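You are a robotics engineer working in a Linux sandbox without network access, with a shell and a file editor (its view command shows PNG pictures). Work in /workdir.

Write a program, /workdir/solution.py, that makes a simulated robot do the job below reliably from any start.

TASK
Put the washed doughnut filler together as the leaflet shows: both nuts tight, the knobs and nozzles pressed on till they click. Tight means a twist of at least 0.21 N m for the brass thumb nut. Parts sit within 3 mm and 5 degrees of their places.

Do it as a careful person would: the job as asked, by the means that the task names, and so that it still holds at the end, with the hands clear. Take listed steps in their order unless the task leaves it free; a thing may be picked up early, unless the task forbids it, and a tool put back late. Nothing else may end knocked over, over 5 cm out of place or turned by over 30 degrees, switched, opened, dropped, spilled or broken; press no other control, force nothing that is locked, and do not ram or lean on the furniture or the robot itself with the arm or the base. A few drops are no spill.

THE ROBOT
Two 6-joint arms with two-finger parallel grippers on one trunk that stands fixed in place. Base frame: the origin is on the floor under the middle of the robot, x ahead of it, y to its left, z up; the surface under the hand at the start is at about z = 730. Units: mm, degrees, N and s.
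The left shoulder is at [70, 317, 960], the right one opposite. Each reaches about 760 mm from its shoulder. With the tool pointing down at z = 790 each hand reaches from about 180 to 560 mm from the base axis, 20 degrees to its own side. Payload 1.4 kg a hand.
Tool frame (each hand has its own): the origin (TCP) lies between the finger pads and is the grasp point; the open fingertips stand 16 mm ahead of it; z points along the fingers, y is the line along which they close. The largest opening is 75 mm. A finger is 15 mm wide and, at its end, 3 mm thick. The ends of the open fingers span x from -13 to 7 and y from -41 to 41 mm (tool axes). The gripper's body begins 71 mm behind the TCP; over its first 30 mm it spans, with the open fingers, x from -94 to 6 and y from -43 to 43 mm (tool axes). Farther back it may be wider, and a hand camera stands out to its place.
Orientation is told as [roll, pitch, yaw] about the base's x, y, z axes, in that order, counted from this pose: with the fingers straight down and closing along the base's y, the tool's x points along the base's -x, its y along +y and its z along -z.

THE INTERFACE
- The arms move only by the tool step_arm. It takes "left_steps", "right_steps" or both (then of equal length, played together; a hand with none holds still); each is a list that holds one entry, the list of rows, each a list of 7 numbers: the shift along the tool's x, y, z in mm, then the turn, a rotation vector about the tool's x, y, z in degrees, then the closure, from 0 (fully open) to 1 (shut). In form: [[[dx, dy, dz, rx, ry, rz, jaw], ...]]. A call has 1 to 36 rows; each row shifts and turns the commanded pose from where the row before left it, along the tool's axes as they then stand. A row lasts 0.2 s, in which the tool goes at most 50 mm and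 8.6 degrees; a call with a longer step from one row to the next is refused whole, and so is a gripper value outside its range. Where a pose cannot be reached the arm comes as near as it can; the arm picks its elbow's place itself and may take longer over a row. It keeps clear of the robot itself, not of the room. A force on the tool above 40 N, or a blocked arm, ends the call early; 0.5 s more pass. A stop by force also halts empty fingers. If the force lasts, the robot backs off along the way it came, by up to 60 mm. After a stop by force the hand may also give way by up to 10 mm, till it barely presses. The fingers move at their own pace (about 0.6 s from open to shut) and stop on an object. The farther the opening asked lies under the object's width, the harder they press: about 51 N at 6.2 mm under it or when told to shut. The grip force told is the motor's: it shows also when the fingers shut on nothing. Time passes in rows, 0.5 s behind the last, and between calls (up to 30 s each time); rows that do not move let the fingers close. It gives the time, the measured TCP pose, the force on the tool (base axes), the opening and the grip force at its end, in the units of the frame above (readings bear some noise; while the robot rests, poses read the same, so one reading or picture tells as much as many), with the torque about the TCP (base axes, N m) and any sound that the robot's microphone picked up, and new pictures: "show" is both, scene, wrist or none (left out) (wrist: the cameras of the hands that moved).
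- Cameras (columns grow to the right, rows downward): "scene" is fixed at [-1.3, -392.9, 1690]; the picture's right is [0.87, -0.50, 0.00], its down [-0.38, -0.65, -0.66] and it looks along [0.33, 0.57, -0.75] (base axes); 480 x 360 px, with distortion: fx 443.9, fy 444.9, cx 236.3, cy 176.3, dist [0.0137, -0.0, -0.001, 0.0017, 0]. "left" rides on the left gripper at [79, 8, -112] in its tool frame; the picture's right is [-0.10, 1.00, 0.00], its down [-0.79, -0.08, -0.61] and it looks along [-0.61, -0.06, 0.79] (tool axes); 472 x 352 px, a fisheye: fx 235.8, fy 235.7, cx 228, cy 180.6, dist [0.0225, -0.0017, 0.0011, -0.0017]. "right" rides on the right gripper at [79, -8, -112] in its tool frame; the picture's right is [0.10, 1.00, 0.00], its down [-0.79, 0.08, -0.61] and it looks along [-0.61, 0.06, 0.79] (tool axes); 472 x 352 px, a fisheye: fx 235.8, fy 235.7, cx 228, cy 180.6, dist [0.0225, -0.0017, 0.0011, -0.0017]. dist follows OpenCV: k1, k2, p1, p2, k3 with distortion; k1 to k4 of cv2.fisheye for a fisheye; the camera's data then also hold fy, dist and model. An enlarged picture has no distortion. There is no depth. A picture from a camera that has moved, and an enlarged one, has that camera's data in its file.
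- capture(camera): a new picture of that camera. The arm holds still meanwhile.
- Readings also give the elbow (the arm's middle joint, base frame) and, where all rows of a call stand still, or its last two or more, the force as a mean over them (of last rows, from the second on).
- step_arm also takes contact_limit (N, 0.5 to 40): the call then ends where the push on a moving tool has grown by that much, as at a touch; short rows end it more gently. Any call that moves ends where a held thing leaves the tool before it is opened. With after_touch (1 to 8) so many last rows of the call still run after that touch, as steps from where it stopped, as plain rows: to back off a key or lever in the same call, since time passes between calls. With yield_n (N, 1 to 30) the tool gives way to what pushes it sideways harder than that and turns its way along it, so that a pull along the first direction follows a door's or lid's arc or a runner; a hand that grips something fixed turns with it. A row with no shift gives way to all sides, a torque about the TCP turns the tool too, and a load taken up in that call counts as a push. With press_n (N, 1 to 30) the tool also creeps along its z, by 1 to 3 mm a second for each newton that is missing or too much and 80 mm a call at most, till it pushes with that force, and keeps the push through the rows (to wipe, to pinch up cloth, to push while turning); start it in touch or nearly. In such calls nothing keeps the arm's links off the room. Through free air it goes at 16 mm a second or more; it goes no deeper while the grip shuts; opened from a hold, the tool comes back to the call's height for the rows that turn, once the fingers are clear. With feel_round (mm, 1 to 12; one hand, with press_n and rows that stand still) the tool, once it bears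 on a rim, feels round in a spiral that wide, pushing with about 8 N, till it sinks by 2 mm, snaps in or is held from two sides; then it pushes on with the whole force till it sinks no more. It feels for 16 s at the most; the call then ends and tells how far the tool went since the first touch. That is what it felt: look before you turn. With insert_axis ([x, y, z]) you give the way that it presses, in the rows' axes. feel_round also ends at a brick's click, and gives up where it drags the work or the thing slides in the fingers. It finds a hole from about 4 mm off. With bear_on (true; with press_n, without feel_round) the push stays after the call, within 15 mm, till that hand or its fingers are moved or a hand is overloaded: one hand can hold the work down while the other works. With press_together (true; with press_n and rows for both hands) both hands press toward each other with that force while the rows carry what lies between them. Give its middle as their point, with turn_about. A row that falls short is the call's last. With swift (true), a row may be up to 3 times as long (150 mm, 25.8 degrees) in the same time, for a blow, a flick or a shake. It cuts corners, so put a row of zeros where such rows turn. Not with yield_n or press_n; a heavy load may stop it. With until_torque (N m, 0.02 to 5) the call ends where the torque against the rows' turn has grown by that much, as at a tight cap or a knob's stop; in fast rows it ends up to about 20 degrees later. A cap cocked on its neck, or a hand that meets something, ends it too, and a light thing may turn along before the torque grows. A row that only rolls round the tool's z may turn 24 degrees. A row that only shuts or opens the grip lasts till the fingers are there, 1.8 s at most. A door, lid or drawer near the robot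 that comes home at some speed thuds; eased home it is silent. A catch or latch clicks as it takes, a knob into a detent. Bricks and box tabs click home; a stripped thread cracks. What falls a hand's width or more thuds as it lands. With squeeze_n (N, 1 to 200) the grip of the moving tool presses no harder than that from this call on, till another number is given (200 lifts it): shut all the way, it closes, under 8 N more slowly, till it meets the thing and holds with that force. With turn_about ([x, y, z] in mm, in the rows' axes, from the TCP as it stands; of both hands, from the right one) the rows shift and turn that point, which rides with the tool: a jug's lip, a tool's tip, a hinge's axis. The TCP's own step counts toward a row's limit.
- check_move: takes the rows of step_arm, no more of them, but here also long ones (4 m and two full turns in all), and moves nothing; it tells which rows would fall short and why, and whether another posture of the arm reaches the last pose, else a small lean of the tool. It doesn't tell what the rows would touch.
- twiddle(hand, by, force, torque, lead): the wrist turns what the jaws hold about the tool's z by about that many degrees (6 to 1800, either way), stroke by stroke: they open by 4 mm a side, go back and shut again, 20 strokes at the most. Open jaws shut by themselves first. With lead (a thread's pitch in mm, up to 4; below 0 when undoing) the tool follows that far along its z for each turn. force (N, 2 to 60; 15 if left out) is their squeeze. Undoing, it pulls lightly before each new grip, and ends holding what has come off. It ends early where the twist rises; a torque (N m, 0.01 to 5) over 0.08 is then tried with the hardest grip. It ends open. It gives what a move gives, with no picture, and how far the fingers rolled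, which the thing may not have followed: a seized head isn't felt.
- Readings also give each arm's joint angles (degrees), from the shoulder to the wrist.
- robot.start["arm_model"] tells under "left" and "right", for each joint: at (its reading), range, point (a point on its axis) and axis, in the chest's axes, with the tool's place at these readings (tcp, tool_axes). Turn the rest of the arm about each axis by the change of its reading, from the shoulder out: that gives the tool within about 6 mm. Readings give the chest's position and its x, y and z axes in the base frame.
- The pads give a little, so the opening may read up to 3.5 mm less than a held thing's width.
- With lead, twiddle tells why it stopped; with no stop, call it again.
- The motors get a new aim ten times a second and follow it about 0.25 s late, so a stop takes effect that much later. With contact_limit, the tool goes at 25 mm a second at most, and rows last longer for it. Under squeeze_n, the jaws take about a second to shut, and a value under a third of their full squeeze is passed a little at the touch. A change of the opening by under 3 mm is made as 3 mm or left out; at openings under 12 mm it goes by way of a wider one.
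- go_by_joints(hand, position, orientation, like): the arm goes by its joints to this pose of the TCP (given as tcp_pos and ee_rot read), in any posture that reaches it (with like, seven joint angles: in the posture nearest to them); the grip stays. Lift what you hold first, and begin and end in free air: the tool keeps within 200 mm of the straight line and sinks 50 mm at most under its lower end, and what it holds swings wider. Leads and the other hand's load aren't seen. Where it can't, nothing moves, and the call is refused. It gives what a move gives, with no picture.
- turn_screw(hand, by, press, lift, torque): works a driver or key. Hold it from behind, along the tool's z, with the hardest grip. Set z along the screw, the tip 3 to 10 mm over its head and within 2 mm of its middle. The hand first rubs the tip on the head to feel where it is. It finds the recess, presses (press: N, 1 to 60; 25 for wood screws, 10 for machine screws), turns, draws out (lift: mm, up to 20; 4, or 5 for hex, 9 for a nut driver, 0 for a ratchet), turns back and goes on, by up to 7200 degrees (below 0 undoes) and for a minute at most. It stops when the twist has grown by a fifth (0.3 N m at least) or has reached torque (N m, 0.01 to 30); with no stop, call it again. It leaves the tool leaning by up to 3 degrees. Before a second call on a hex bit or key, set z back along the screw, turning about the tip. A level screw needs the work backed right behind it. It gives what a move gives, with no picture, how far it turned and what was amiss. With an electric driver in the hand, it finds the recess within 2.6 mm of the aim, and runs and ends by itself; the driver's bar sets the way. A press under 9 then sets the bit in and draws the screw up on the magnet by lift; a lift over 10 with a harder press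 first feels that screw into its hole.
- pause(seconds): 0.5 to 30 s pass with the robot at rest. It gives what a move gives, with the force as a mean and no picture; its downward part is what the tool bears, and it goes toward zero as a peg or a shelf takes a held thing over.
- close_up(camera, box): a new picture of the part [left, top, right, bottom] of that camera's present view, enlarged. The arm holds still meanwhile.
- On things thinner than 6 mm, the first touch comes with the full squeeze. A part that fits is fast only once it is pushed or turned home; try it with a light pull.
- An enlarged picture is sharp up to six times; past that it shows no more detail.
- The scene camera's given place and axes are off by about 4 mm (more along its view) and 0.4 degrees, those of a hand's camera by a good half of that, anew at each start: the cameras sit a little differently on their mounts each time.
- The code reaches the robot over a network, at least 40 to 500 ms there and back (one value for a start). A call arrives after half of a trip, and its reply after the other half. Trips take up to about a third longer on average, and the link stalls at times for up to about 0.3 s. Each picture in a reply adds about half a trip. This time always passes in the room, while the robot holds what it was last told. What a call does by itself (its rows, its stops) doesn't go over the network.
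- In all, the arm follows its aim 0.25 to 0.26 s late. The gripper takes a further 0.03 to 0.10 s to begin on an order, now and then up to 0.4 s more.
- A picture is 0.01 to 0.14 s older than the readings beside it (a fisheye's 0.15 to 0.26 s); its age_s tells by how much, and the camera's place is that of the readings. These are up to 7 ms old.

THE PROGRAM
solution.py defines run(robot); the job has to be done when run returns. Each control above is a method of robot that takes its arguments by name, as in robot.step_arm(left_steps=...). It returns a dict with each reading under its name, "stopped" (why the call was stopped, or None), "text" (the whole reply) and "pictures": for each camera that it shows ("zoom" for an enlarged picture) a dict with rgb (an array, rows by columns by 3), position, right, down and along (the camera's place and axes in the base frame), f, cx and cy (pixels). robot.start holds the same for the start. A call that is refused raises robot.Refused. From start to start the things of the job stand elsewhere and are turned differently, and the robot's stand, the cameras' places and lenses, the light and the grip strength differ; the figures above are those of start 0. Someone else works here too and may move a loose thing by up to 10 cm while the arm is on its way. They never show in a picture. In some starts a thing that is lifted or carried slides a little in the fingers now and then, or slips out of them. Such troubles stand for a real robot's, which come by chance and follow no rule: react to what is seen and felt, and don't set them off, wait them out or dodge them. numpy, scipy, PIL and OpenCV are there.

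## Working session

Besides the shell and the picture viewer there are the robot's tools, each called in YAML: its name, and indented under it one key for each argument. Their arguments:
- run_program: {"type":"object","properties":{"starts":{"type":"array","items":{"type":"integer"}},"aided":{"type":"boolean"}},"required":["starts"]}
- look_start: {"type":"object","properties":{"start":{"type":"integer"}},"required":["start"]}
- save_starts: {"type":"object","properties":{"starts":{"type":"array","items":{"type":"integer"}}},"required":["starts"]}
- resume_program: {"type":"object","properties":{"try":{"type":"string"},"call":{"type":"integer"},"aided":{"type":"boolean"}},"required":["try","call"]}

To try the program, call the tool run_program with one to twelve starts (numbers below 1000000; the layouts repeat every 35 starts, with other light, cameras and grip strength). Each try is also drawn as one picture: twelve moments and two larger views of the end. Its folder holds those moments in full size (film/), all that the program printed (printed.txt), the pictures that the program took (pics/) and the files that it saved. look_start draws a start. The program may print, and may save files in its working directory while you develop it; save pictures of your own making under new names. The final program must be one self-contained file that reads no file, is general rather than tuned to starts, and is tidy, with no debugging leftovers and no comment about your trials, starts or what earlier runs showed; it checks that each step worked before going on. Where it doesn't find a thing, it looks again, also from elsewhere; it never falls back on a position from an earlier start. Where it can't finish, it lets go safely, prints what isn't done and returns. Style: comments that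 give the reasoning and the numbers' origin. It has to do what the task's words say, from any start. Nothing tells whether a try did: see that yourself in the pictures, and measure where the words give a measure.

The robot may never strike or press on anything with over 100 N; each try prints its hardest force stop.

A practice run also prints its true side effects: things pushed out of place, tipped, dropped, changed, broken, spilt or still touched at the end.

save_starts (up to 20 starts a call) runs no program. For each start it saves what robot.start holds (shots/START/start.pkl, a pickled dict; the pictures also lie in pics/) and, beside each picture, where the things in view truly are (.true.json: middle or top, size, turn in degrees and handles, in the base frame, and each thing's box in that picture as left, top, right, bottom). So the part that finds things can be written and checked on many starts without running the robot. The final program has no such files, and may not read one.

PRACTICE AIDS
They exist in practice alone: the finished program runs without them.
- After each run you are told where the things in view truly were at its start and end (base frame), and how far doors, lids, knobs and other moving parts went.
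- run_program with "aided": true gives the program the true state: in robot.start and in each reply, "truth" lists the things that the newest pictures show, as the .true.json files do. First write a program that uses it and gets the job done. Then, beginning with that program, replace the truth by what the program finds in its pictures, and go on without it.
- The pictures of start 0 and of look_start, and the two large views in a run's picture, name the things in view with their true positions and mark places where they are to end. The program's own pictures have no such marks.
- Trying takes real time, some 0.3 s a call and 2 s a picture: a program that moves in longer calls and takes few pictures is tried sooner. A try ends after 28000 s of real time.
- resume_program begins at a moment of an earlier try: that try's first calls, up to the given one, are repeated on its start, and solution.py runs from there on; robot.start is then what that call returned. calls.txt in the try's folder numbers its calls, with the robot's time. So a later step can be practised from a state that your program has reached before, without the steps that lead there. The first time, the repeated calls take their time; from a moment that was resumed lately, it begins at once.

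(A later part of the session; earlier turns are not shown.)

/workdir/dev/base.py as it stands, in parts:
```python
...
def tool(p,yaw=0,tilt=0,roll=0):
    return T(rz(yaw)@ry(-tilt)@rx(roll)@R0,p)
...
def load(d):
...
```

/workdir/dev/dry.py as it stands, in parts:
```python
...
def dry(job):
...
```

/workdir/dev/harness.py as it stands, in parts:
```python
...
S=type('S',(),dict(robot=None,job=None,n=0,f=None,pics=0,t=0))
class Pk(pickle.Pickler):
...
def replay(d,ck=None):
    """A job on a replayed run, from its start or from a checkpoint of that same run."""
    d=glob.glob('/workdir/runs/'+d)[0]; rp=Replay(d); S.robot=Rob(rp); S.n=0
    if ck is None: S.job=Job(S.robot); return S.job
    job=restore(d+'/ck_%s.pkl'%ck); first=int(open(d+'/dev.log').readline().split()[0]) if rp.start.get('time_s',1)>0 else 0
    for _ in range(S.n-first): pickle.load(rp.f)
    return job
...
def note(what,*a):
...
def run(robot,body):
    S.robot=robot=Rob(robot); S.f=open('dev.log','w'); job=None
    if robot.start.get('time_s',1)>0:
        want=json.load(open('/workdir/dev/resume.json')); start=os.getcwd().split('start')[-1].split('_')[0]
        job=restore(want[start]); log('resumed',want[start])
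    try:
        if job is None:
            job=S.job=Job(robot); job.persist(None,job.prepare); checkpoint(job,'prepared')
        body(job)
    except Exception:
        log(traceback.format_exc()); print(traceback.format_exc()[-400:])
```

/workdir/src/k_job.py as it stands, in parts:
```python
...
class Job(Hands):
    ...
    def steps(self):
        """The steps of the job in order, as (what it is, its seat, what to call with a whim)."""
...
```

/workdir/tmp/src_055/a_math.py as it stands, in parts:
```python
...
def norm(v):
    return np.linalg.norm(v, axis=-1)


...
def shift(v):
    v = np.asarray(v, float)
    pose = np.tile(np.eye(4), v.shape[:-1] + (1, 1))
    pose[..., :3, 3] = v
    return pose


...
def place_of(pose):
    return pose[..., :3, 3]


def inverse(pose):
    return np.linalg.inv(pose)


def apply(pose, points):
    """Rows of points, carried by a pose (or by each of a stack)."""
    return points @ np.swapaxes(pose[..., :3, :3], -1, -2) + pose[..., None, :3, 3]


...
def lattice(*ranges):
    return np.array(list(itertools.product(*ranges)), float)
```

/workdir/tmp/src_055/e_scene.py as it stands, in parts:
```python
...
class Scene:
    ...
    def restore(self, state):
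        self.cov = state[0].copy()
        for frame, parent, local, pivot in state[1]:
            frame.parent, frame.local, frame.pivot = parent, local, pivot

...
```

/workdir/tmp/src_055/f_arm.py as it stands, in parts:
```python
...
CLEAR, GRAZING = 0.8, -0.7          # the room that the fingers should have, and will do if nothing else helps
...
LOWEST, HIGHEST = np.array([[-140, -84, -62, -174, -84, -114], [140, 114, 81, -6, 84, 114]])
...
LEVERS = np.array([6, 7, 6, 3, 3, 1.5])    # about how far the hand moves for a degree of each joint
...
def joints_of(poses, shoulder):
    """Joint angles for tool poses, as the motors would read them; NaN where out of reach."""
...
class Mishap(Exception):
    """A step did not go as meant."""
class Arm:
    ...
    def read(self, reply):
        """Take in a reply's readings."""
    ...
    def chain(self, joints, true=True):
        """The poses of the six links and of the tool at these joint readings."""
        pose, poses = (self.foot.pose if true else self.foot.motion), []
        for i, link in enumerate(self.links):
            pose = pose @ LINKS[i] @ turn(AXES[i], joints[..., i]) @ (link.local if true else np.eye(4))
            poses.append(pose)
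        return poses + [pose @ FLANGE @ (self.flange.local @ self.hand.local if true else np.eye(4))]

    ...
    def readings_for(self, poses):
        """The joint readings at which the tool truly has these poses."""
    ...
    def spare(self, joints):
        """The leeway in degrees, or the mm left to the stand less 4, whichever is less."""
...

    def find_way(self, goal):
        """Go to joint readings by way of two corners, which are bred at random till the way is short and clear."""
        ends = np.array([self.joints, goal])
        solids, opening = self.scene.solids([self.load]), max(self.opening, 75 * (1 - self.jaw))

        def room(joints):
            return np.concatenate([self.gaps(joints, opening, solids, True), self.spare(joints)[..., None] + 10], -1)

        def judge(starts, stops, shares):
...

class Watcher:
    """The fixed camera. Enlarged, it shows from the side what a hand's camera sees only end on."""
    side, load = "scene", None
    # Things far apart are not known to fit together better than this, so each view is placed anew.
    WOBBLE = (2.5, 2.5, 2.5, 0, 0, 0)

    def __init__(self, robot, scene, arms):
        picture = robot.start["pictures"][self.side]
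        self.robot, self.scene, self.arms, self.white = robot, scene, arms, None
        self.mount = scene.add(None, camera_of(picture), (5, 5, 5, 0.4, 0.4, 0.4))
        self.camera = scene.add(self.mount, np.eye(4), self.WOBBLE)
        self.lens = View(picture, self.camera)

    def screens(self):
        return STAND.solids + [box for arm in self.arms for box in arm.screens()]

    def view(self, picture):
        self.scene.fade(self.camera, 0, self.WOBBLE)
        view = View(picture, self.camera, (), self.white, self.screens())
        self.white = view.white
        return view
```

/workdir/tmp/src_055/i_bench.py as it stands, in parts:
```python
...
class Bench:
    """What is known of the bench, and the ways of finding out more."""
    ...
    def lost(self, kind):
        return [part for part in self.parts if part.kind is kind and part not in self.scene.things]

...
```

View /workdir/tmp/s.png

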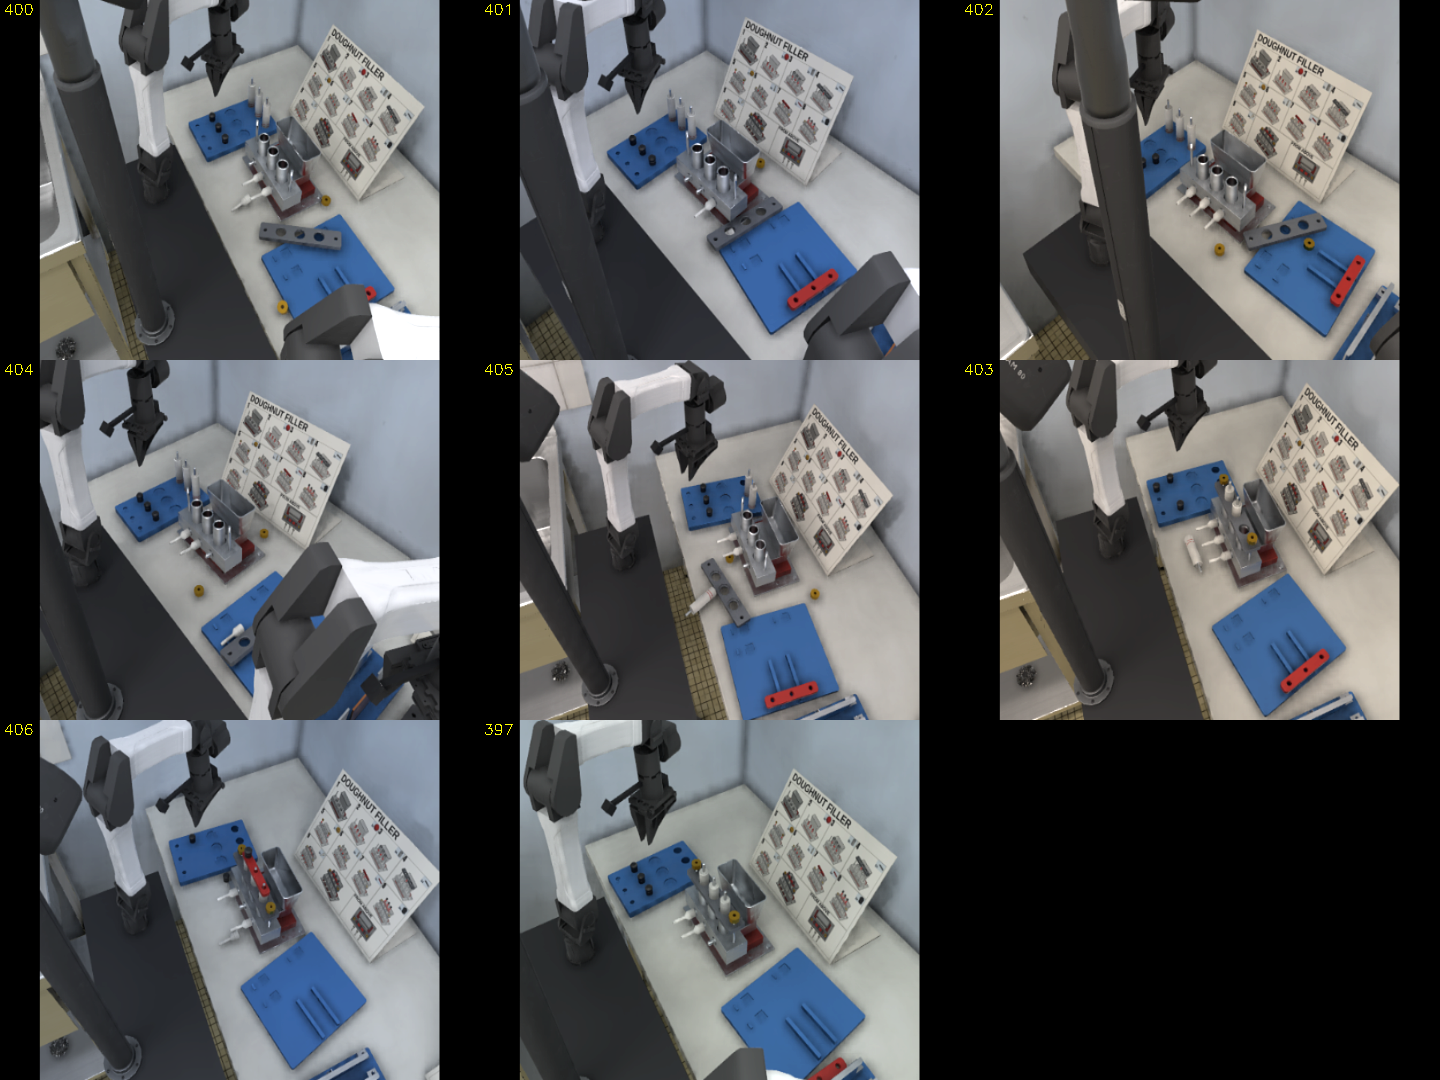

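```bash
cd /workdir && python - <<'E'
import cv2,glob,numpy as np
ims=[]
for s,n in ((400,355),(401,279),(402,277),(402,289),(404,335),(405,400),(403,0),(397,0),(407,0)):
    if not n:
        L=[l.split() for l in open('runs/057_start%d/dev.log'%s) if ' inspect plate' in l]; n=int(L[-1][0])
    f=glob.glob('runs/057_start%d/ov/%04di.jpg'%(s,n))[0]; im=cv2.imread(f); im=cv2.resize(im,(440,440),interpolation=cv2.INTER_AREA); im=cv2.convertScaleAbs(im,alpha=1.3); cv2.putText(im,'%d %d'%(s,n),(3,14),0,.5,(0,255,255),1); ims.append(im)
cv2.imwrite('tmp/s.png',np.vstack([np.hstack(ims[i:i+3]) for i in (0,3,6)]))
E
for a in "397 581 640" "406 790 830" "400 525 640" "401 488 600" "405 493 727"; do set -- $a; echo "== $1"; W=140 ./lg 57 $1 $2 $3 | grep -v -e scan -e "call " -e ' tap ' -e slide -e 'room \[\]' -e blot| head -16; done
```

```text
== 397
581 DROP bar 4 [394, -185, 904.9]
583 MISHAP the bar slipped out of the fingers
592 inspect bar [0.14 0.12 0.14 0.14 0 0 0 0 0.16 0.19 0.21 0.21] (434,-175,742|z 0,-0.90,-0.43)
592 push tips inf 180 []
592 MISHAP the bar lies where it cannot be got at
599 inspect bar [0.05 0.06 0.08 0.03 0.03 0 0.04 0.08] (464,-148,764|z 0,0.44,0.90)
602 inspect bar [-0.01 0.01 -0.01 0.02 0 0 0 0 0.02] (420,-153,743|z -0.02,1.00,0)
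624 MISHAP no bar is to be seen
== 406
790 DROP bar 8 [365, -10, 975.7]
792 MISHAP the bar slipped out of the fingers
820 MISHAP no bar is to be seen
830 inspect bar [0.28 0.22 0.04 0.28] (423,-35,748|z 0,0,-1.00)
830 push tips inf 180 []
830 MISHAP the bar lies where it cannot be got at
== 400
525 DROP nozzle 13 [288, 259, 827.2]
527 MISHAP the nozzle slipped out of the fingers
537 inspect nozzle [0.40 0.31 0.31 0.39 0.40] (289,246,740|z -0.98,-0.10,-0.16)
537 plan left False 7.58 nozzle(316,53,751|z -1.00,0,0.03) (11,0,29|z -0.99,0,-0.13) (344,274,780|z -1.00,-0.01,0)
542 refit nozzle(315,49,751|z -1.00,-0.01,0.03) [0.01 0.37 0.16 0.30 0.13 -0.41]
542 pick nozzle(315,49,751|z -1.00,-0.01,0.03) (286,46,763|z 0.10,0.26,-0.96) [-0.7 -4.47 0.11 -0. 0.04 0.58] 2.37
545 gripped 6.40 7.80
549 refit nozzle(311,275,781|z -1.00,-0.02,0.01) [0.45 0.41 0.33 0.40 0.26 -0.45]
551 refit nozzle(321,273,780|z -1.00,-0.01,0) [0.46 0.32 0.39 0.46 0.47 -0.46]
551 inhand [-1.14 0.07 -0.86 0.02 0.54 0.12] 3.26
557 refit nozzle(339,274,782|z -1.00,-0.01,0.01) [0.55 0.51 0.39 0.41 0.39 -0.55]
557 on [1.92 0.68 4.66] 0.48
562 refit nozzle(338,274,780|z -1.00,0,0) [0.41 0.42 0.43 0.41 0.30 -0.35]
562 half on [-0.42 0.27 5.73] 0.39
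562 prod [0.06 0.07] (298,268,785|z 0.16,0,-0.99)
569 touch [ 0.82 -0.38 0.21]
== 401
488 DROP nozzle 15 [356, 222, 844.6]
490 MISHAP the nozzle slipped out of the fingers
500 inspect nozzle [0.07 0.09 0.15 0.03 0.07 0 0.06 0 0.05 0.08 0 0 0 0.11 0 0.19] (353,108,755|z -0.97,-0.17,-0.17)
504 inspect nozzle [0 0.05 0.01 0.06 0.09 0 0.10 0 0 0.03 0.10] (372,68,751|z -0.28,-0.94,-0.18)
508 inspect nozzle [0.05 0 0 0 0.25 0 0 0 0.15 0 0 0 0.24 0.23 0.18 0.25] (332,83,750|z -0.04,0.98,-0.17)
508 plan left False 6.03 nozzle(353,109,755|z -0.97,-0.16,-0.17) (4,0,-14|z -0.79,0,-0.61) (352,277,780|z -1.00,0,0)
512 refit nozzle(353,109,755|z -0.98,-0.13,-0.17) [0.07 0.09 0.10 0.10 0.08 -0.07]
512 MISHAP the nozzle is not where it was
522 inspect nozzle [0 0 0 0 0 0.01 0 0 0.08 0 0.08] (315,74,755|z 0.84,-0.02,0.54)
526 inspect nozzle [0.05 0.09 0.03 0.07 0 0 0.05 0 0.03 0 0 0.04 0.09] (467,104,750|z 0.98,-0.06,-0.17)
530 inspect nozzle [0.02 0.03 0.17 0.01 0.25 0 0 0 0.18 0 0 0.02 0 0 0 0.25] (366,85,750|z -0.07,0.98,-0.17)
530 plan left False 11.70 nozzle(332,83,750|z -0.03,0.98,-0.18) (8,0,-14|z -0.79,0,-0.61) (352,277,780|z -1.00,0,0)
535 refit nozzle(329,79,750|z -0.03,0.98,-0.18) [0.07 0.12 0.11 0.07 0.08 -0.13 -0.03]
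535 MISHAP the nozzle is not where it was
535 FAILED 21 put on a nozzle the nozzle is not where it was
535 STEP 22 put on a nozzle
== 405
493 DROP nozzle 7 [324, 107, 911.0]
495 MISHAP the nozzle slipped out of the fingers
502 inspect nozzle [0.06 0.02 0.02 0 0 0 0 0 0.18 0 0.06 0 0.14 0.16 0.19 0.19] (340,19,750|z -0.34,0.94,-0.05)
502 plan left False 3.16 nozzle(340,19,750|z -0.34,0.94,-0.05) (8,0,-14|z -0.82,0,-0.57) (389,334,780|z -1.00,-0.01,0)
507 refit nozzle(340,19,749|z -0.32,0.95,-0.05) [0.18 0.18 0.16 0.09 0.16 -0.22]
511 refit nozzle(341,19,749|z -0.32,0.95,-0.05) [0.03 0.03 0.02 0.01 0.02 -0.01 -0.03]
511 MISHAP the nozzle is not where it was
521 inspect nozzle [0 0 0.08 0.09 0 0 0 0 0 0 0 0 0.09] (331,34,746|z -1.00,0.04,-0.02)
525 inspect nozzle [0.01 0.01 0.05 0 0 0.01 0.05 0 0.02 0 0.05] (422,317,738|z 0.03,0.99,-0.17)
529 inspect nozzle [0.10 0 0 0 0 0.04 0 0 0 0 0 0 0 0.10] (331,38,743|z -0.99,-0.09,0.07)
533 inspect nozzle [0.06 0 0.03 0.03 0.06 0 0 0 0.08 0 0 0 0.08] (371,128,738|z -0.23,-0.96,-0.17)
558 inspect nozzle [0.09 0.03 0.06 0 0 0 0 0 0 0 0 0 0.09] (330,39,740|z -0.98,-0.10,0.16)
562 inspect nozzle [0.10 0.04 0 0 0.08 0 0 0 0.12 0.01 0 0 0 0.08 0.04 0.16] (392,-72,763|z 0,0.98,-0.18)
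566 inspect nozzle [0.05 0 0.10 0 0 0 0.09 0.06 0 0 0.10] (544,330,873|z -0.72,-0.68,-0.17)
570 inspect nozzle [0.08 0 0.05 0 0 0 0.03 0 0 0.10 0.10] (665,377,756|z 0.04,0.90,-0.44)
570 plan left False 4.68 nozzle(333,65,750|z -1.00,0.05,0.01) (11,0,27|z -0.98,0,-0.17) (389,334,780|z -1.00,-0.01,0)
```

View /workdir/tmp/s.png

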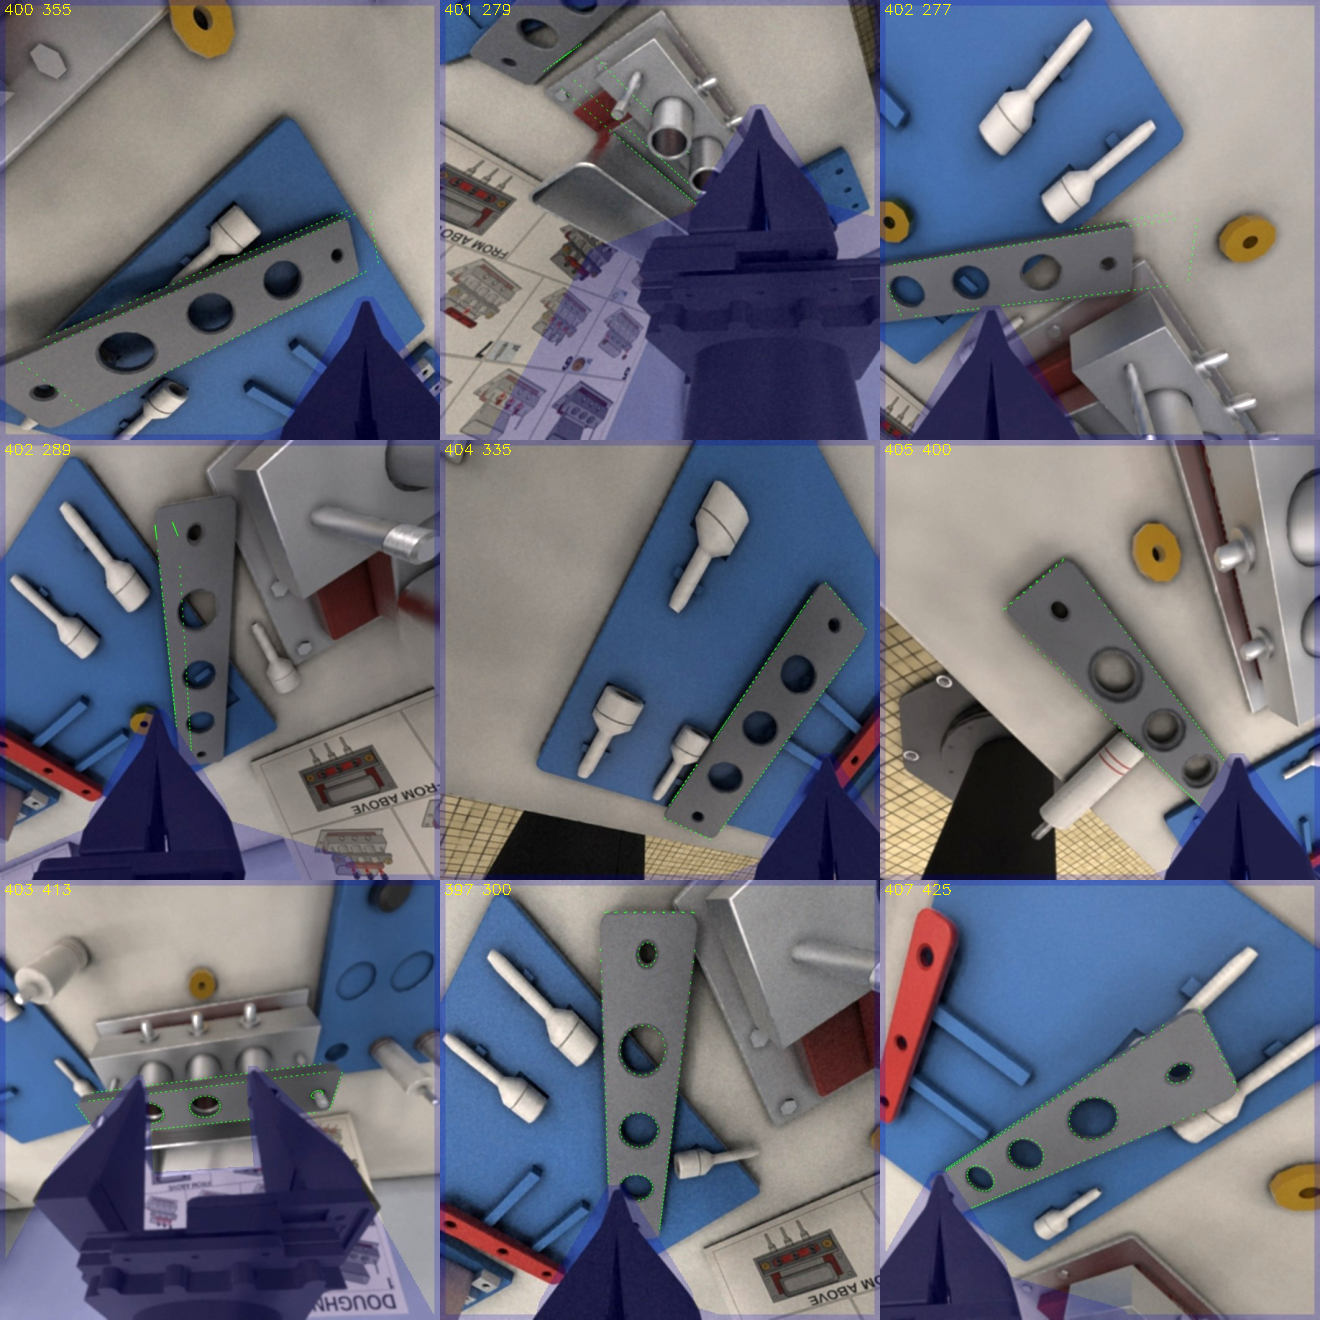

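```bash
cd /workdir && nproc && cat dev/dry.py && cat > tmp/dump.py <<'E'
# dump.py start checkpoint : replays with the old sources, pickles the job at each search and best_fit
import sys,os; os.environ['SRC']='/workdir/tmp/src_055'; sys.path.insert(0,'/workdir/dev')
import harness as H
from harness import *
s,ck,step=sys.argv[1],sys.argv[2],int(sys.argv[3])
job=replay('057_start'+s,ck); H.note=lambda *a:None; H.log=lambda *a:None; H.print=lambda *a:None
os.makedirs('/workdir/tmp/dumps',exist_ok=True); cnt=[0]
def dump(tag,x):
    for v in job.views: v.maps={}
    with open('/workdir/tmp/dumps/%s_%s_%04d_%s.pkl'%(s,ck,S.n,tag),'wb') as f: Pk(f).dump((job,x))
class Stop(BaseException): pass
o1,o2=Bench.search,Bench.best_fit
def search(self,parts,places,holes):
    cnt[0]+=1
    if cnt[0]>2: raise Stop
    dump('search',(parts,places,holes)); return o1(self,parts,places,holes)
def best_fit(self,part,guesses,close):
    r=o2(self,part,guesses,close)
    for v in close: v.maps={}
    dump('fit',(part,guesses,close,r)); return r
Bench.search,Bench.best_fit=search,best_fit
name,seat,action=list(job.steps())[1:][step]
try:
    for count in range(1,4):
        try:
            for arm in job.left,job.right: arm.margin=np.interp(count,(1,4),(CLEAR,GRAZING))
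            action(2.0*count); break
        except Mishap as e: pass
except (Stop,AssertionError,EOFError) as e: print(s,ck,repr(e))
E
for a in "397 drop272 6" "400 drop341 6" "401 drop265 6" "402 drop260 6" "403 drop372 6" "404 drop317 6" "405 drop378 6" "406 drop277 6" "407 drop368 6" "408 drop277 6" "397 drop583 17" "406 drop792 17" "408 drop627 17"; do echo $a; done | xargs -P 13 -L1 sh -c 'timeout 400 python tmp/dump.py $0 $1 $2' > tmp/dump.out 2>&1 &
sleep 1; for a in "403 615 720" "407 603 760" "406 925 1000" "400 570 760" "397 756 900" ; do set -- $a; echo "== $1"; W=130 ./lg 57 $1 $2 $3 | grep -v -e scan -e ' tap ' -e slide -e 'room \[\]' -e blot -e refit -e gripped -e thrust| head -18; done
```

```text
2
"""Dry run of the geometry (plans and travels) from a checkpoint. dry.py RUNGLOB [ck] [-v]"""
import sys; sys.path.insert(0,'/workdir/dev')
import harness as H
from harness import *
V='-v' in sys.argv; OUT=[]; GEN=[]
def teleport(arm,j):
    arm.joints=arm.aims=np.array(j)
    for link,m in zip(arm.links,LINKS@turn(AXES,arm.joints)): link.motion=m
def follow(self,corners,pace,**o): teleport(self,corners[-1])
def grip(self,opening,squeeze=200): self.jaw=1-opening/75; self.opening=opening
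Arm.follow=follow; Arm.grip=grip; Arm.steer=lambda *a,**k:None; Arm.settle=lambda s,t,*a:s.glide(t)
def pick(self,arm,part,grasp,tool,doubt):
    arm.grip(grasp.opening); arm.travel(tool@shift(-BACK_OFF*Z)); arm.glide(tool); arm.grip(grasp.width)
    arm.load,part.grasp=part,grasp; self.scene.reset(part,arm.hand,inverse(grasp.pose),IN_HAND)
def down(self,arm,seat): arm.glide(self.aim(arm,self.above(seat,seat.short)))
def again(self,parts,holes=()):
    for p in parts:
        if p.parent and p not in self.scene.things: self.scene.things.append(p)
Job.pick=pick; Job.look_close=lambda *a:1; Job.confirm=Job.look=Job.enter=Job.click=lambda *a,**k:None; Job.slide=down; Job.push=lambda s,a,seat,*x:down(s,a,seat); Job.find_again=again
def nt(what,*a):
    if what=='plan': OUT.append('%.0f%s%s'%(a[2],'r' if a[0]=='right' else '','>' if a[1] else ''))
    if what=='room': OUT.append('[room %s]'%' '.join('%d%s'%(n,p.kind.name) for n,p in a[0]))
    if what=='push': OUT.append('[%s %s %d]'%(a[0][:3],'%.0f'%a[1],a[2]))
    if what=='travel': GEN.append(a)
    if V and what!='inhand': print('   ',what,*[fmt(x) for x in a])
H.note=nt
def dry(job):
    sc=job.scene; last=None; arm=job.left
    for seat in job.seats:
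        if seat.part: continue
        OUT.append(' '+(seat.kind.name[:3]+':' if seat.kind is not last else '')); last=seat.kind
        job.left.margin=job.right.margin=CLEAR
        try:
            if not job.loose(seat.kind): raise Mishap('none')
            part=job.transfer(job.loose(seat.kind),seat,0)
            if seat.kind is NOZZLE:
                inward=-job.mouth(seat)[:3,2]; costs,tools=efforts(arm,part.pose@NOZZLE.spins,PRODS,-12*inward,sc.solids([part]))
                if not np.isfinite(costs.min()): raise Mishap('prod')
                arm.grip(0); arm.travel(shift(-12*inward)@tools[costs.argmin()]@shift(-25*Z))
        except Mishap as m:
            OUT.append('!!'+str(m)[:30]); part=job.left.load or (job.loose(seat.kind) or [None])[0]
            if part: OUT.append(str(np.round(place_of(inverse(job.body.pose)@part.pose))))
            job.left.load=job.right.load=None; teleport(job.left,joints_of(tool_at(job.left,25,260,1000,0),job.left.shoulder))
        if part: sc.set_down(part,job.above(seat,-7.8*(seat.kind is NUT)),SUNK); seat.part=part
    g=np.array(GEN); txt=''.join(OUT)+' | gen %.1f max %d len %.0f'%(g[:,0].mean(),g[:,0].max(),g[:,1].mean()); OUT.clear(); GEN.clear(); return txt
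if __name__=='__main__':
    a=[x for x in sys.argv[1:] if x!='-v']
    for d in sorted(glob.glob('/workdir/runs/'+a[0])):
        p=d+'/ck_%s.pkl'%(a[1] if len(a)>1 else 'prepared')
        if os.path.exists(p):
            t=time.time(); job=restore(p); print(os.path.basename(d),'x%.0f'%job.body.pose[0,3],dry(job),'%.0fs'%(time.time()-t),flush=True)
== 403
615 DROP piston 19 [428, 225, 970.8]
617 MISHAP the piston slipped out of the fingers
631 inspect piston [0.28 0.28 0.18 0.18 0.28] (443,239,879|z 1.00,-0.03,0)
631 plan left True 13.26 piston(443,239,879|z 1.00,-0.03,0) (-9,0,17|z 0.87,0,0.50) (303,307,743|z 0,-1.00,0)
636 pick piston(443,239,879|z 1.00,-0.02,-0.01) (461,239,888|z 0.49,-0.01,-0.87) [ 0.55 0.41 -0.72 0.02 0.6 0.1 ] 4.80
647 inhand [-0.5 0.3 -1.25 0.31 -0.66 0.54] 5.61
656 plan left False 7.56 piston(303,306,743|z 0,-1.00,-0.01) (-11,0,27|z 0.94,0,-0.34) (433,222,860|z 0,0,1.00)
660 pick piston(303,307,744|z 0,-1.00,-0.01) (303,280,754|z 0,0.35,-0.94) [-0.07 0.77 0.53 0.05 -0. 0.05] 7.31
672 inhand [-0.03 0.14 -0.35 -0.08 0. 0.23] 11.33
680 MISHAP the piston sticks on its way in
688 inhand [ 0.38 -0.2 -1.5 0.07 2.13 -0.17] 7.72
== 407
603 DROP piston 13 [423, 328, 980.2]
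605 MISHAP the piston slipped out of the fingers
617 inspect piston [0 0.01 0.04 0.03 0 0 0 0 0.04] (522,264,878|z 0,1.00,0)
620 inspect piston [-0.01 0.01 0.14 0.05 0.03 0.08 0.04 0.01 0.02 0 0 0 0 0.14] (494,391,749|z 1.00,-0.03,0)
624 inspect piston [0.06 0 0 0 0 0.11 0.09 0 0 0 0 0.11 0.15] (447,330,925|z 0.01,0,1.00)
628 inspect piston [0.09 0.05 0.07 0.12 0.08 -0.01 0 0 0.07 0.05 0 0 0 0 0 0.12] (485,339,878|z 0.01,-1.00,0)
654 inspect piston [0.07 0.02 0 0.03 -0.01 0.03 0 0 0.07] (656,99,743|z 0.07,-1.00,0)
654 plan left False 4.51 piston(518,583,795|z -0.01,-0.01,1.00) (-6,0,30|z 0.42,0,-0.91) (423,327,860|z 0,0,1.00)
659 pick piston(519,584,794|z -0.01,0,1.00) (513,585,824|z 0.41,-0.11,-0.90) [ 0.72 0.39 -0.35 -0.25 -0.06 -0.09] 20
671 MISHAP the arm did not get where it was sent
680 inhand [-0.14 -0.21 0.3 -0.05 0.37 0.02] 20
701 inspect piston [0.03 0.02 0.05 0.06 0 0 0 0 0.04 0.03 0 0 0.06] (663,98,743|z 0.10,-1.00,0)
729 inspect piston [0.01 0.02 -0.01 -0.01 0 0 0.04 0.04 0 0 0.04] (521,299,878|z 0,-1.00,0)
732 inspect piston [0.06 0.09 0.02 0 0.14 0.09 0 0 0 0 0 0.09 0.10 0.14 0.14 0.14] (475,374,811|z -0.05,-0.19,0.98)
736 inspect piston [0.03 0.05 0.06 0.07 0.08 0 0 0 0.07 0.04 0 0 0.08] (518,321,878|z 0,1.00,0)
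740 inspect piston [-0.01 -0.02 0 0.01 0 0 0 0.03 0.03] (529,447,789|z -0.03,-0.45,-0.89)
740 plan left False 6.68 piston(517,530,794|z -0.01,0,1.00) (-7,0,28|z 0.64,0,-0.77) (423,327,860|z 0,0,1.00)
749 pick piston(517,530,795|z 0,0.01,1.00) (512,535,823|z 0.45,-0.46,-0.76) [ 0.36 0.68 0.85 -0.6 0.2 -0.29] 20
== 406
925 call step_arm heard: thud F=[2, -1, 0.8] T=[0.02, 0.03, 0.04] w=18.4
925 DROP nozzle 8 [320, 159, 861.9]
927 MISHAP the nozzle slipped out of the fingers
939 inspect nozzle [0.50 0.50 0 0 0.50] (311,172,739|z -0.88,-0.45,-0.16)
939 plan left False 3.22 nozzle(478,94,751|z -0.98,-0.21,0.01) (7,0,-13|z -0.71,0,-0.71) (358,275,780|z -1.00,0,0)
947 pick nozzle(477,94,751|z -0.98,-0.20,0.01) (490,96,758|z 0.69,0.14,-0.71) [-1.15 -0.08 0.01 -0.03 0.14 -0.43] 2.08
956 inhand [ 3.8 -0.34 -4.68 -0.12 3.32 -0.11] 3.23
== 400
570 call step_arm heard: snap F=[-3, -0, 0.5] T=[-0.03, -0.02, 0.0] w=0.0
574 placed [ 0.26 -0.1 0.98] 1.09
574 STEP 22 put on a nozzle
574 plan left False 2.03 nozzle(451,59,750|z -1.00,-0.03,0.01) (9,0,-15|z -0.84,0,-0.54) (343,329,780|z -1.00,-0.01,0)
579 pick nozzle(451,54,750|z -1.00,0,0.01) (466,54,759|z 0.53,0,-0.85) [-0.08 -5.23 0.15 -0. 0.06 -1.59] 2.18
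591 MISHAP the fingers missed the nozzle
591 plan left False 3.63 nozzle(451,54,750|z -1.00,0,0.01) (10,0,27|z -0.97,0,-0.26) (343,329,780|z -1.00,-0.01,0)
596 pick nozzle(451,57,750|z -1.00,-0.02,0.01) (423,56,762|z 0.25,0,-0.97) [ 0.09 1.95 0.11 0. -0.05 0.82] 1.43
610 MISHAP a pose is out of reach
616 inhand [ 5.28 0.12 3.86 0.03 11.85 0.05] 0.31
622 call step_arm left hand out of reach, approached as far as the arm can: row 1 (row 1: the arm can't take that pose from this p
623 MISHAP the arm fell short
623 plan left False 5.84 nozzle(451,54,750|z -1.00,-0.01,0) (9,0,-15|z -0.84,0,-0.54) (343,329,780|z -1.00,-0.01,0)
628 MISHAP the nozzle is not where it was
640 inspect nozzle [0.23 0 0 0 0.04 0 0 0 0.19 0 0.05 0 0.21 0 0.20 0.23] (524,49,749|z 0.97,-0.16,-0.17)
640 plan left True 13.41 nozzle(524,49,749|z 0.97,-0.16,-0.17) (-10,0,-26|z 0.94,0,0.34) (282,708,738|z 0.85,-0.49,-0.17)
645 pick nozzle(524,48,750|z 0.97,-0.15,-0.17) (499,52,765|z 0.17,-0.03,-0.98) [-0.21 -0.54 0.42 0.03 0.21 0.61] 6.82
662 inhand [-0.93 0.06 0.43 0.05 1.9 0.12] 4.17
== 397
756 call step_arm heard: thud F=[3, -1, 0.1] T=[0.02, 0.07, -0.01] w=18.4
756 DROP nozzle 8 [296, 180, 870.3]
758 MISHAP the nozzle slipped out of the fingers
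765 inspect bar [0.02 0.01 0 0.02 0.01 0 0 0.02] (454,-161,736|z 0,0,-1.00)
775 inspect nozzle [0.07 0 0 0 0 0 0 0 0 0 0.03 0.02 0.07] (353,78,738|z -0.98,-0.19,-0.08)
778 inspect nozzle [0.01 0.10 0.04 -0.03 0 0 0 0 0 0 0.10] (443,186,874|z -0.11,0.98,0.17)
782 inspect nozzle [0.15 0.14 0 0.13 0.07 0 0.04 0.05 0.15 0.08 0 0 0.14 0.11 0.16 0.17] (410,151,749|z -0.97,0.04,-0.23)
785 inspect nozzle [0.13 0.08 0.02 0 0.03 0.15 0 0 0.04 0 0 0 0.15] (369,58,750|z 0.99,0.02,-0.17)
808 inspect bar [0.01 0 0.02 0.01 0 0 0.02] (456,-156,742|z -0.27,0.96,0)
810 inspect bar [0 0.01 0.02 0.02 0.01 0.02] (457,-142,767|z 0.26,0.97,0)
813 inspect nozzle [0.02 0 0 0 0.20 0 0.16 0 0 0 0 0 0 0.20] (495,362,770|z -0.98,-0.01,-0.17)
813 plan left False 4.66 nozzle(375,6,750|z -0.99,-0.13,0.02) (8,0,-13|z -0.77,0,-0.64) (344,278,780|z -1.00,-0.01,0)
820 pick nozzle(375,7,751|z -0.99,-0.13,0.02) (389,8,758|z 0.63,0.08,-0.78) [-0.43 0.77 0.04 -0. -0.01 -0.21] 2.00
830 inhand [-2.47 0.09 1.23 0.12 -0.33 0.14] 3.79
838 on [1.08 0.5 4.3 ] 0.29
843 half on [ 1.81 -0.51 8.01] 1.31
843 prod [0.12 0.12] (296,273,785|z 0.16,0,-0.99)
850 touch [ 3.23 -0.19 -0.03]
```

```bash
cd /workdir && cat dev/ed.py; cat tmp/dump.out; ls tmp/dumps | tr '\n' ' '; python - <<'E'
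import sys; sys.path.insert(0,'dev')
from ed import sub
f='src/f_arm.py'
t=open(f).read()
a=t.index("    def find_way(self, goal):"); b=t.index("class Watcher:")
new='''    def peril(self, joints):
        """How bad a slip of the load would be at these joint readings: 0 where it would stay where it falls."""
        if not self.load:
            return 0 * joints[..., 0]
        poses = inverse(self.scene.anchor.pose) @ self.chain(joints)[-1] @ self.load.local
        fall, (x, y, _) = apply(poses, self.load.shape.hull)[..., 2].min(-1), np.moveaxis(place_of(poses), -1, 0)
        # 35 mm clear a small part that nobody has seen. What falls off the bench or into the hopper is lost.
        return (fall - 35).clip(0) / 50 + (-150 - x).clip(0) / 20 + 5 * ((abs(x - 85) < 50) & (abs(y) < 100))

    def find_way(self, goal):
        """Go to joint readings by way of corners, which are bred at random till the way is short and clear.

        A load is also kept low and away from where it would be lost, which takes a third corner and more breeding.
        """
        ends, count = np.array([self.joints, goal]), 3 if self.load else 2
        solids, opening = self.scene.solids([self.load]), max(self.opening, 75 * (1 - self.jaw))

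        def room(joints):
            return np.concatenate([self.gaps(joints, opening, solids, True), self.spare(joints)[..., None] + 10], -1)

        def judge(starts, stops, shares):
            """The cost of these legs, by how much they come too near to things, and the load's peril."""
            joints = starts[..., None, :] + shares[:, None] * (stops - starts)[..., None, :]
            gaps, from_ends = room(joints), norm((joints[..., None, :] - ends) * LEVERS)[..., None]
            # All should keep 18 mm off and must keep the least, but near an end no more than it does there.
            lack = ((at_ends + 0.15 * from_ends).min(-2).clip(max=18) - gaps).clip(0)
            fault = ((at_ends + 0.02 * from_ends - slack).min(-2).clip(max=least) - gaps).clip(0).max(-1).sum(-1)
            lengths = norm((stops - starts) * LEVERS)
            return np.sum([lengths * (1 + (lack.max(-1) ** 2).mean(-1) / 4) + 300 * fault, fault,
                           lengths * self.peril(joints).mean(-1)], 2)

        # Leaning the shoulder back lifts the hand, and bending the elbow draws it in.
        lifts = [ends + (0, -lean, bend, lean - bend, 0, 0)
                 for lean, bend in ((0, 0), (8, 0), (18, 0), (30, 8), (42, 20), (8, -15))]
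        lifts += [self.readings_for(shift(up * Z) @ self.chain(ends)[-1] @ shift(-back * Z))
                  for up, back in ((70, 0), (15, 70))]
        lifts = np.where(np.isnan(lifts).any(-1, keepdims=True), ends, lifts)
        at_ends, near_end = room(ends), np.linspace(0.2, 1, 10) ** 2
        between_corners = np.linspace(0, 1, 8 + int(norm((goal - self.joints) * LEVERS) / 25))
        # Out of a nook there is no wide way, so narrower ones are allowed by and by.
        for (least, slack), generation in itertools.product([(7, 1), (3, 2), (1, 3), (0, 5)], range(10 * count)):
            if not generation:
                corners = np.linspace(*np.swapaxes(lattice(lifts[:, 0], lifts[:, 1]), 0, 1), count, axis=1)
            corners = corners.clip(LOWEST - 2, HIGHEST + 2)
            costs, faults, perils = (judge(ends, corners[:, [0, -1]], near_end)
                                     + judge(corners[:, :-1], corners[:, 1:], between_corners))
            best = (costs + perils).argmin()
            length = norm(np.diff([ends[0], *corners[best], ends[1]], axis=0) * LEVERS).sum()
            is_good = costs[best] < (1.3 + 0.3 * generation) * length + 30 and perils[best] < 0.2 * length
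            if not faults[best] and (is_good or generation > 8 * count - 1):
                note("travel", generation + 20 * (7 - least), length, costs[best], perils[best])
                is_narrow = costs[best] > 2 * length + 30    # then it is taken at half the pace
                return self.follow([*corners[best], ends[1]], (28 if self.load else 38) / (1 + is_narrow))
            corners = np.concatenate([corners[[best]], self.offspring(corners[best])])
        raise Mishap("there is no clear way")

    def offspring(self, corners):
        """24 sets of corners near these, by 2 to 150 mm. With a load, every other one only shifts the tool."""
        sizes = np.geomspace(2, 150, 24)[:, None, None] * (self.chance.random((24, len(corners), 1)) < 1.4 / len(corners))
        steps = sizes * self.chance.normal(size=(24, *corners.shape))
        turned = corners + steps / LEVERS
        shifted = joints_of(shift(steps[..., :3]) @ self.chain(corners, False)[-1], self.shoulder)
        return np.where(np.isfinite(shifted.sum(-1, keepdims=True)) & bool(self.load) & (np.arange(24) % 2 > 0)[:, None, None],
                        shifted, turned)


'''
open(f,'w').write(t[:a]+new+t[b:])
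E
cat > tmp/low.py <<'E'
# low.py RUNGLOB : dry run; fall heights along the loaded ways
import sys,os; sys.path.insert(0,'/workdir/dev')
import dry as D
from dry import *
R=[]
old=Arm.follow
def follow(self,corners,pace,**o):
    if self.load and pace in (28,14):
        j=np.vstack([np.linspace(a,b,30) for a,b in zip([self.joints,*corners],corners)]); w=np.r_[0,norm(np.diff(j,axis=0)*LEVERS)]
        P=inverse(self.scene.anchor.pose)@self.chain(j)[-1]@self.load.local; fall=apply(P,self.load.shape.hull)[...,2].min(-1); p=place_of(P)
        early=np.cumsum(w)<200; g=self.gaps(j,self.opening,self.scene.solids([self.load]),True).min(1); mid=(np.cumsum(w)>80)&(np.cumsum(w)<w.sum()-80)
        R.append((self.load.kind.name,w.sum(),(fall*w).sum()/w.sum(),fall[early].max(),fall.max(),(w*((abs(p[:,0]-85)<50)&(abs(p[:,1])<100))).sum(),(w*(p[:,0]<-170)).sum(),g[mid].min() if mid.any() else 20,pace==14,time.process_time()-T[0]))
    old(self,corners,pace,**o)
Arm.follow=follow
T=[0]; fw=Arm.find_way
def find_way(self,goal): T[0]=time.process_time(); return fw(self,goal)
Arm.find_way=find_way
for g in sys.argv[1:]:
  for d in sorted(glob.glob('/workdir/runs/'+g)):
    t=time.time(); job=restore(d+'/ck_prepared.pkl'); print(os.path.basename(d),D.dry(job),'%.0fs'%(time.time()-t),flush=True)
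print('kind  len meanfall early max hopper edge mingap narrow cpu')
for k in dict.fromkeys(r[0] for r in R): print(k,np.round(np.mean([r[1:] for r in R if r[0]==k],0),1))
E
```

```text
def sub(f,a,b):
    p='/workdir/src/'+f; s=open(p).read(); assert s.count(a)==1,(f,s.count(a),a); open(p,'w').write(s.replace(a,b))
Traceback (most recent call last):
  File "/workdir/tmp/dump.py", line 6, in <module>
    job=replay('057_start'+s,ck); H.note=lambda *a:None; H.log=lambda *a:None; H.print=lambda *a:None
  File "/workdir/dev/harness.py", line 40, in replay
    job=restore(d+'/ck_%s.pkl'%ck); first=int(open(d+'/dev.log').readline().split()[0]) if rp.start.get('time_s',1)>0 else 0
  File "/workdir/dev/harness.py", line 111, in restore
    S.n,job=Up(open(path,'rb')).load(); S.job=job
               ~~~~^^^^^^^^^^^
FileNotFoundError: [Errno 2] No such file or directory: '/workdir/runs/057_start403/ck_drop372.pkl'
397_drop583_0589_search.pkl 400_drop341_0347_search.pkl 402_drop260_0268_search.pkl 404_drop317_0323_search.pkl 405_drop378_0386_search.pkl 406_drop277_0289_search.pkl 406_drop792_0798_search.pkl 407_drop368_0374_search.pkl 408_drop277_0283_search.pkl 408_drop277_0287_fit.pkl 408_drop627_0633_search.pkl 408_drop627_0637_fit.pkl 
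```

```bash
cd /workdir && sleep 200; cat tmp/dump.out | grep -v -e '^ ' | tail; ls tmp/dumps | tr '\n' ' '; ps aux | grep dump.py | grep -c python; sed -n 700,790p solution.py
```

```text
Traceback (most recent call last):
FileNotFoundError: [Errno 2] No such file or directory: '/workdir/runs/057_start403/ck_drop372.pkl'
406 drop792 Stop()
407 drop368 Stop()
397 drop583 Stop()
404 drop317 Stop()
400 drop341 Stop()
405 drop378 Stop()
402 drop260 Stop()
401 drop265 Stop()
397_drop272_0278_search.pkl 397_drop272_0282_fit.pkl 397_drop272_0288_search.pkl 397_drop272_0292_fit.pkl 397_drop272_0296_fit.pkl 397_drop272_0300_fit.pkl 397_drop583_0589_search.pkl 397_drop583_0592_fit.pkl 397_drop583_0596_search.pkl 397_drop583_0599_fit.pkl 397_drop583_0602_fit.pkl 400_drop341_0347_search.pkl 400_drop341_0351_fit.pkl 400_drop341_0355_fit.pkl 400_drop341_0361_search.pkl 400_drop341_0364_fit.pkl 400_drop341_0368_fit.pkl 401_drop265_0273_search.pkl 401_drop265_0276_fit.pkl 401_drop265_0279_fit.pkl 401_drop265_0291_search.pkl 401_drop265_0294_fit.pkl 402_drop260_0268_search.pkl 402_drop260_0271_fit.pkl 402_drop260_0273_fit.pkl 402_drop260_0277_fit.pkl 402_drop260_0285_search.pkl 402_drop260_0289_fit.pkl 404_drop317_0323_search.pkl 404_drop317_0326_fit.pkl 404_drop317_0332_search.pkl 404_drop317_0335_fit.pkl 405_drop378_0386_search.pkl 405_drop378_0390_fit.pkl 405_drop378_0396_search.pkl 405_drop378_0400_fit.pkl 406_drop277_0289_search.pkl 406_drop277_0293_fit.pkl 406_drop277_0297_fit.pkl 406_drop792_0798_search.pkl 406_drop792_0820_search.pkl 407_drop368_0374_search.pkl 407_drop368_0378_fit.pkl 407_drop368_0384_search.pkl 407_drop368_0387_fit.pkl 408_drop277_0283_search.pkl 408_drop277_0287_fit.pkl 408_drop627_0633_search.pkl 408_drop627_0637_fit.pkl 0
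    def fit(self, things, views, rounds=5, widest=10.0, guess=None):
        """Correct the state by the things' edges. Gives each thing's (matched, expected) samples.

        The search for an edge is as wide as the filter's doubt at first, and narrows each round.
        """
        start = np.array([frame.local for frame in self.frames])
        pivots = np.array([frame.pivot for frame in self.frames])

        def move_to(state):
            for frame, local in zip(self.frames, nudge(start, state.reshape(-1, 6)[:len(start)], pivots)):
                frame.local = local
            for view in views:
                view.pose = view.camera.pose
            return state

        offset = move_to(np.zeros(self.SIZE) if guess is None else guess)
        others = self.solids(things)
        for count in range(rounds):
            tally = {thing: np.zeros(2) for thing in things}
            if count % 3 == 0:
                solids = others + [s for thing in things for s in thing.shape.solids_at(thing.pose)]
                seen = [self.samples(view, things, solids) for view in views]
            rows, misses = [np.zeros((1, self.SIZE))], [np.zeros(1)]
            for view, masks in zip(views, seen):
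                for thing, mask in zip(things, masks):
                    if mask.sum() >= 4:
                        width = max(0, 1 - count / (rounds - 2))
                        row, miss, matched = self.measure(view, thing, mask, widest, width)
                        rows.append(row)
                        misses.append(miss)
                        tally[thing] += matched
            rows, misses = np.concatenate(rows), np.concatenate(misses)
            spread = self.cov @ rows.T
            gain = np.linalg.solve(rows @ spread + np.eye(len(rows)), spread.T).T
            offset = move_to(gain @ (misses + rows @ offset))
        self.cov -= gain @ spread.T
        self.cov = (self.cov + self.cov.T) / 2
        return tally

    def measure(self, view, thing, mask, widest, width):
        """One thing's edges in one view, boiled down to six equations of unit variance."""
        points, tangents = (a[mask] for a in thing.shape.outline(thing.pose, view.eye))
        lines = view.lines(points, tangents)
        moved = view.project(points[:, None] + 0.1 * np.eye(3)) - lines[0][:, None]
        per_mm = (moved * lines[2][:, None]).sum(2) / 0.1
        about = points.mean(0)
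        jacobian = np.hstack([per_mm, np.radians(np.cross(points - about, per_mm))])
        lever = self.lever(thing, about) - self.lever(view.camera, about)
        spread = np.sqrt(((jacobian @ (lever @ self.cov @ lever.T)) * jacobian).sum(1).clip(0))
        # In the end an edge may be off by a pixel, or by the 0.4 mm that the shapes are true to.
        least = np.hypot(1.0, 0.4 * norm(per_mm))
        doubt = least * np.maximum(1, np.minimum(1.3 * spread, widest) / least) ** width
        miss, weight = view.edges_near(lines, doubt)
        scale = 0.6 * np.sqrt(weight) / doubt    # neighbouring samples share their errors
        packed = np.linalg.qr(np.column_stack([jacobian, miss]) * scale[:, None], mode="r")[:6]
        fresh = view.fresh[view.cell(lines[0])]
        return packed[:, :6] @ lever, packed[:, 6], (weight @ fresh, fresh.sum())

    def kept(self, view, things):
        outlines = [(*(a[mask] for a in thing.shape.outline(thing.pose, view.eye)), thing.shape.step)
                    for thing, mask in zip(things, self.samples(view, things, self.solids()))]
        return view.kept(Frame(self.anchor, inverse(self.anchor.pose) @ view.pose), outlines)


# ---------------------------------------------------------------------------------------------
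# An arm
# ---------------------------------------------------------------------------------------------
DOWN = np.diag([-1.0, 1, -1, 1])    # the tool with its fingers straight down
BACK_OFF = 45.0                     # the hand comes and goes along its fingers by this much
CLEAR, GRAZING = 0.8, -0.7          # the room that the fingers should have, and will do if nothing else helps
# From robot.start["arm_model"]: the way to each joint, its axis, and the way on to the TCP.
LINKS = shift([(0, 0, 0), (20, 0, 0), (0, 0, 264), (245, 0, 60), (0, 0, -74), (0, 0, 0)])
AXES = np.array([Z, Y, Y, Y, X, Z])
FLANGE = shift((-44, 0, -166.3)) @ DOWN
# The joints' ranges, counted from those links, less 4 degrees for the readings' errors.
LOWEST, HIGHEST = np.array([[-140, -84, -62, -174, -84, -114], [140, 114, 81, -6, 84, 114]])
# The joints are springs (N m a degree, from the force readings), and stick till their aim leads
# by the angles of FRICTION. Sideways the tool gives some 5 mm for a newton, so it is pushed by
# leading each joint's aim by just the angle that the wanted force takes.
STIFFNESS = np.radians([80, 80, 80, 10, 10, 10])
FRICTION = np.array([0.18, 0.38, 0.28, 0.33, 0.16, 0.2])
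LEVERS = np.array([6, 7, 6, 3, 3, 1.5])    # about how far the hand moves for a degree of each joint
# A finger from its tip backward: z, how far it reaches toward -x, and how thick it is.
FINGER = np.array([(16, -8.5, 2.8), (11, -12.5, 3.7), (6, -16, 4.5), (0, -20.5, 5.5), (-7, -27, 6.7),
                   (-15, -34, 8.7), (-25, -43, 13), (-36, -56, 18), (-49, -85, 22), (-62, -92, 22)])


def finger_shape(side):
    """The outline that a finger shows its camera; y counts from the finger's inner face."""
    shape = Shape(2.5)
    inner = [(3, 0.15, 16), (-8, 0.15, 16), (-19, 0.15, 1.5), (-42, 1.6, -24.5)]
```

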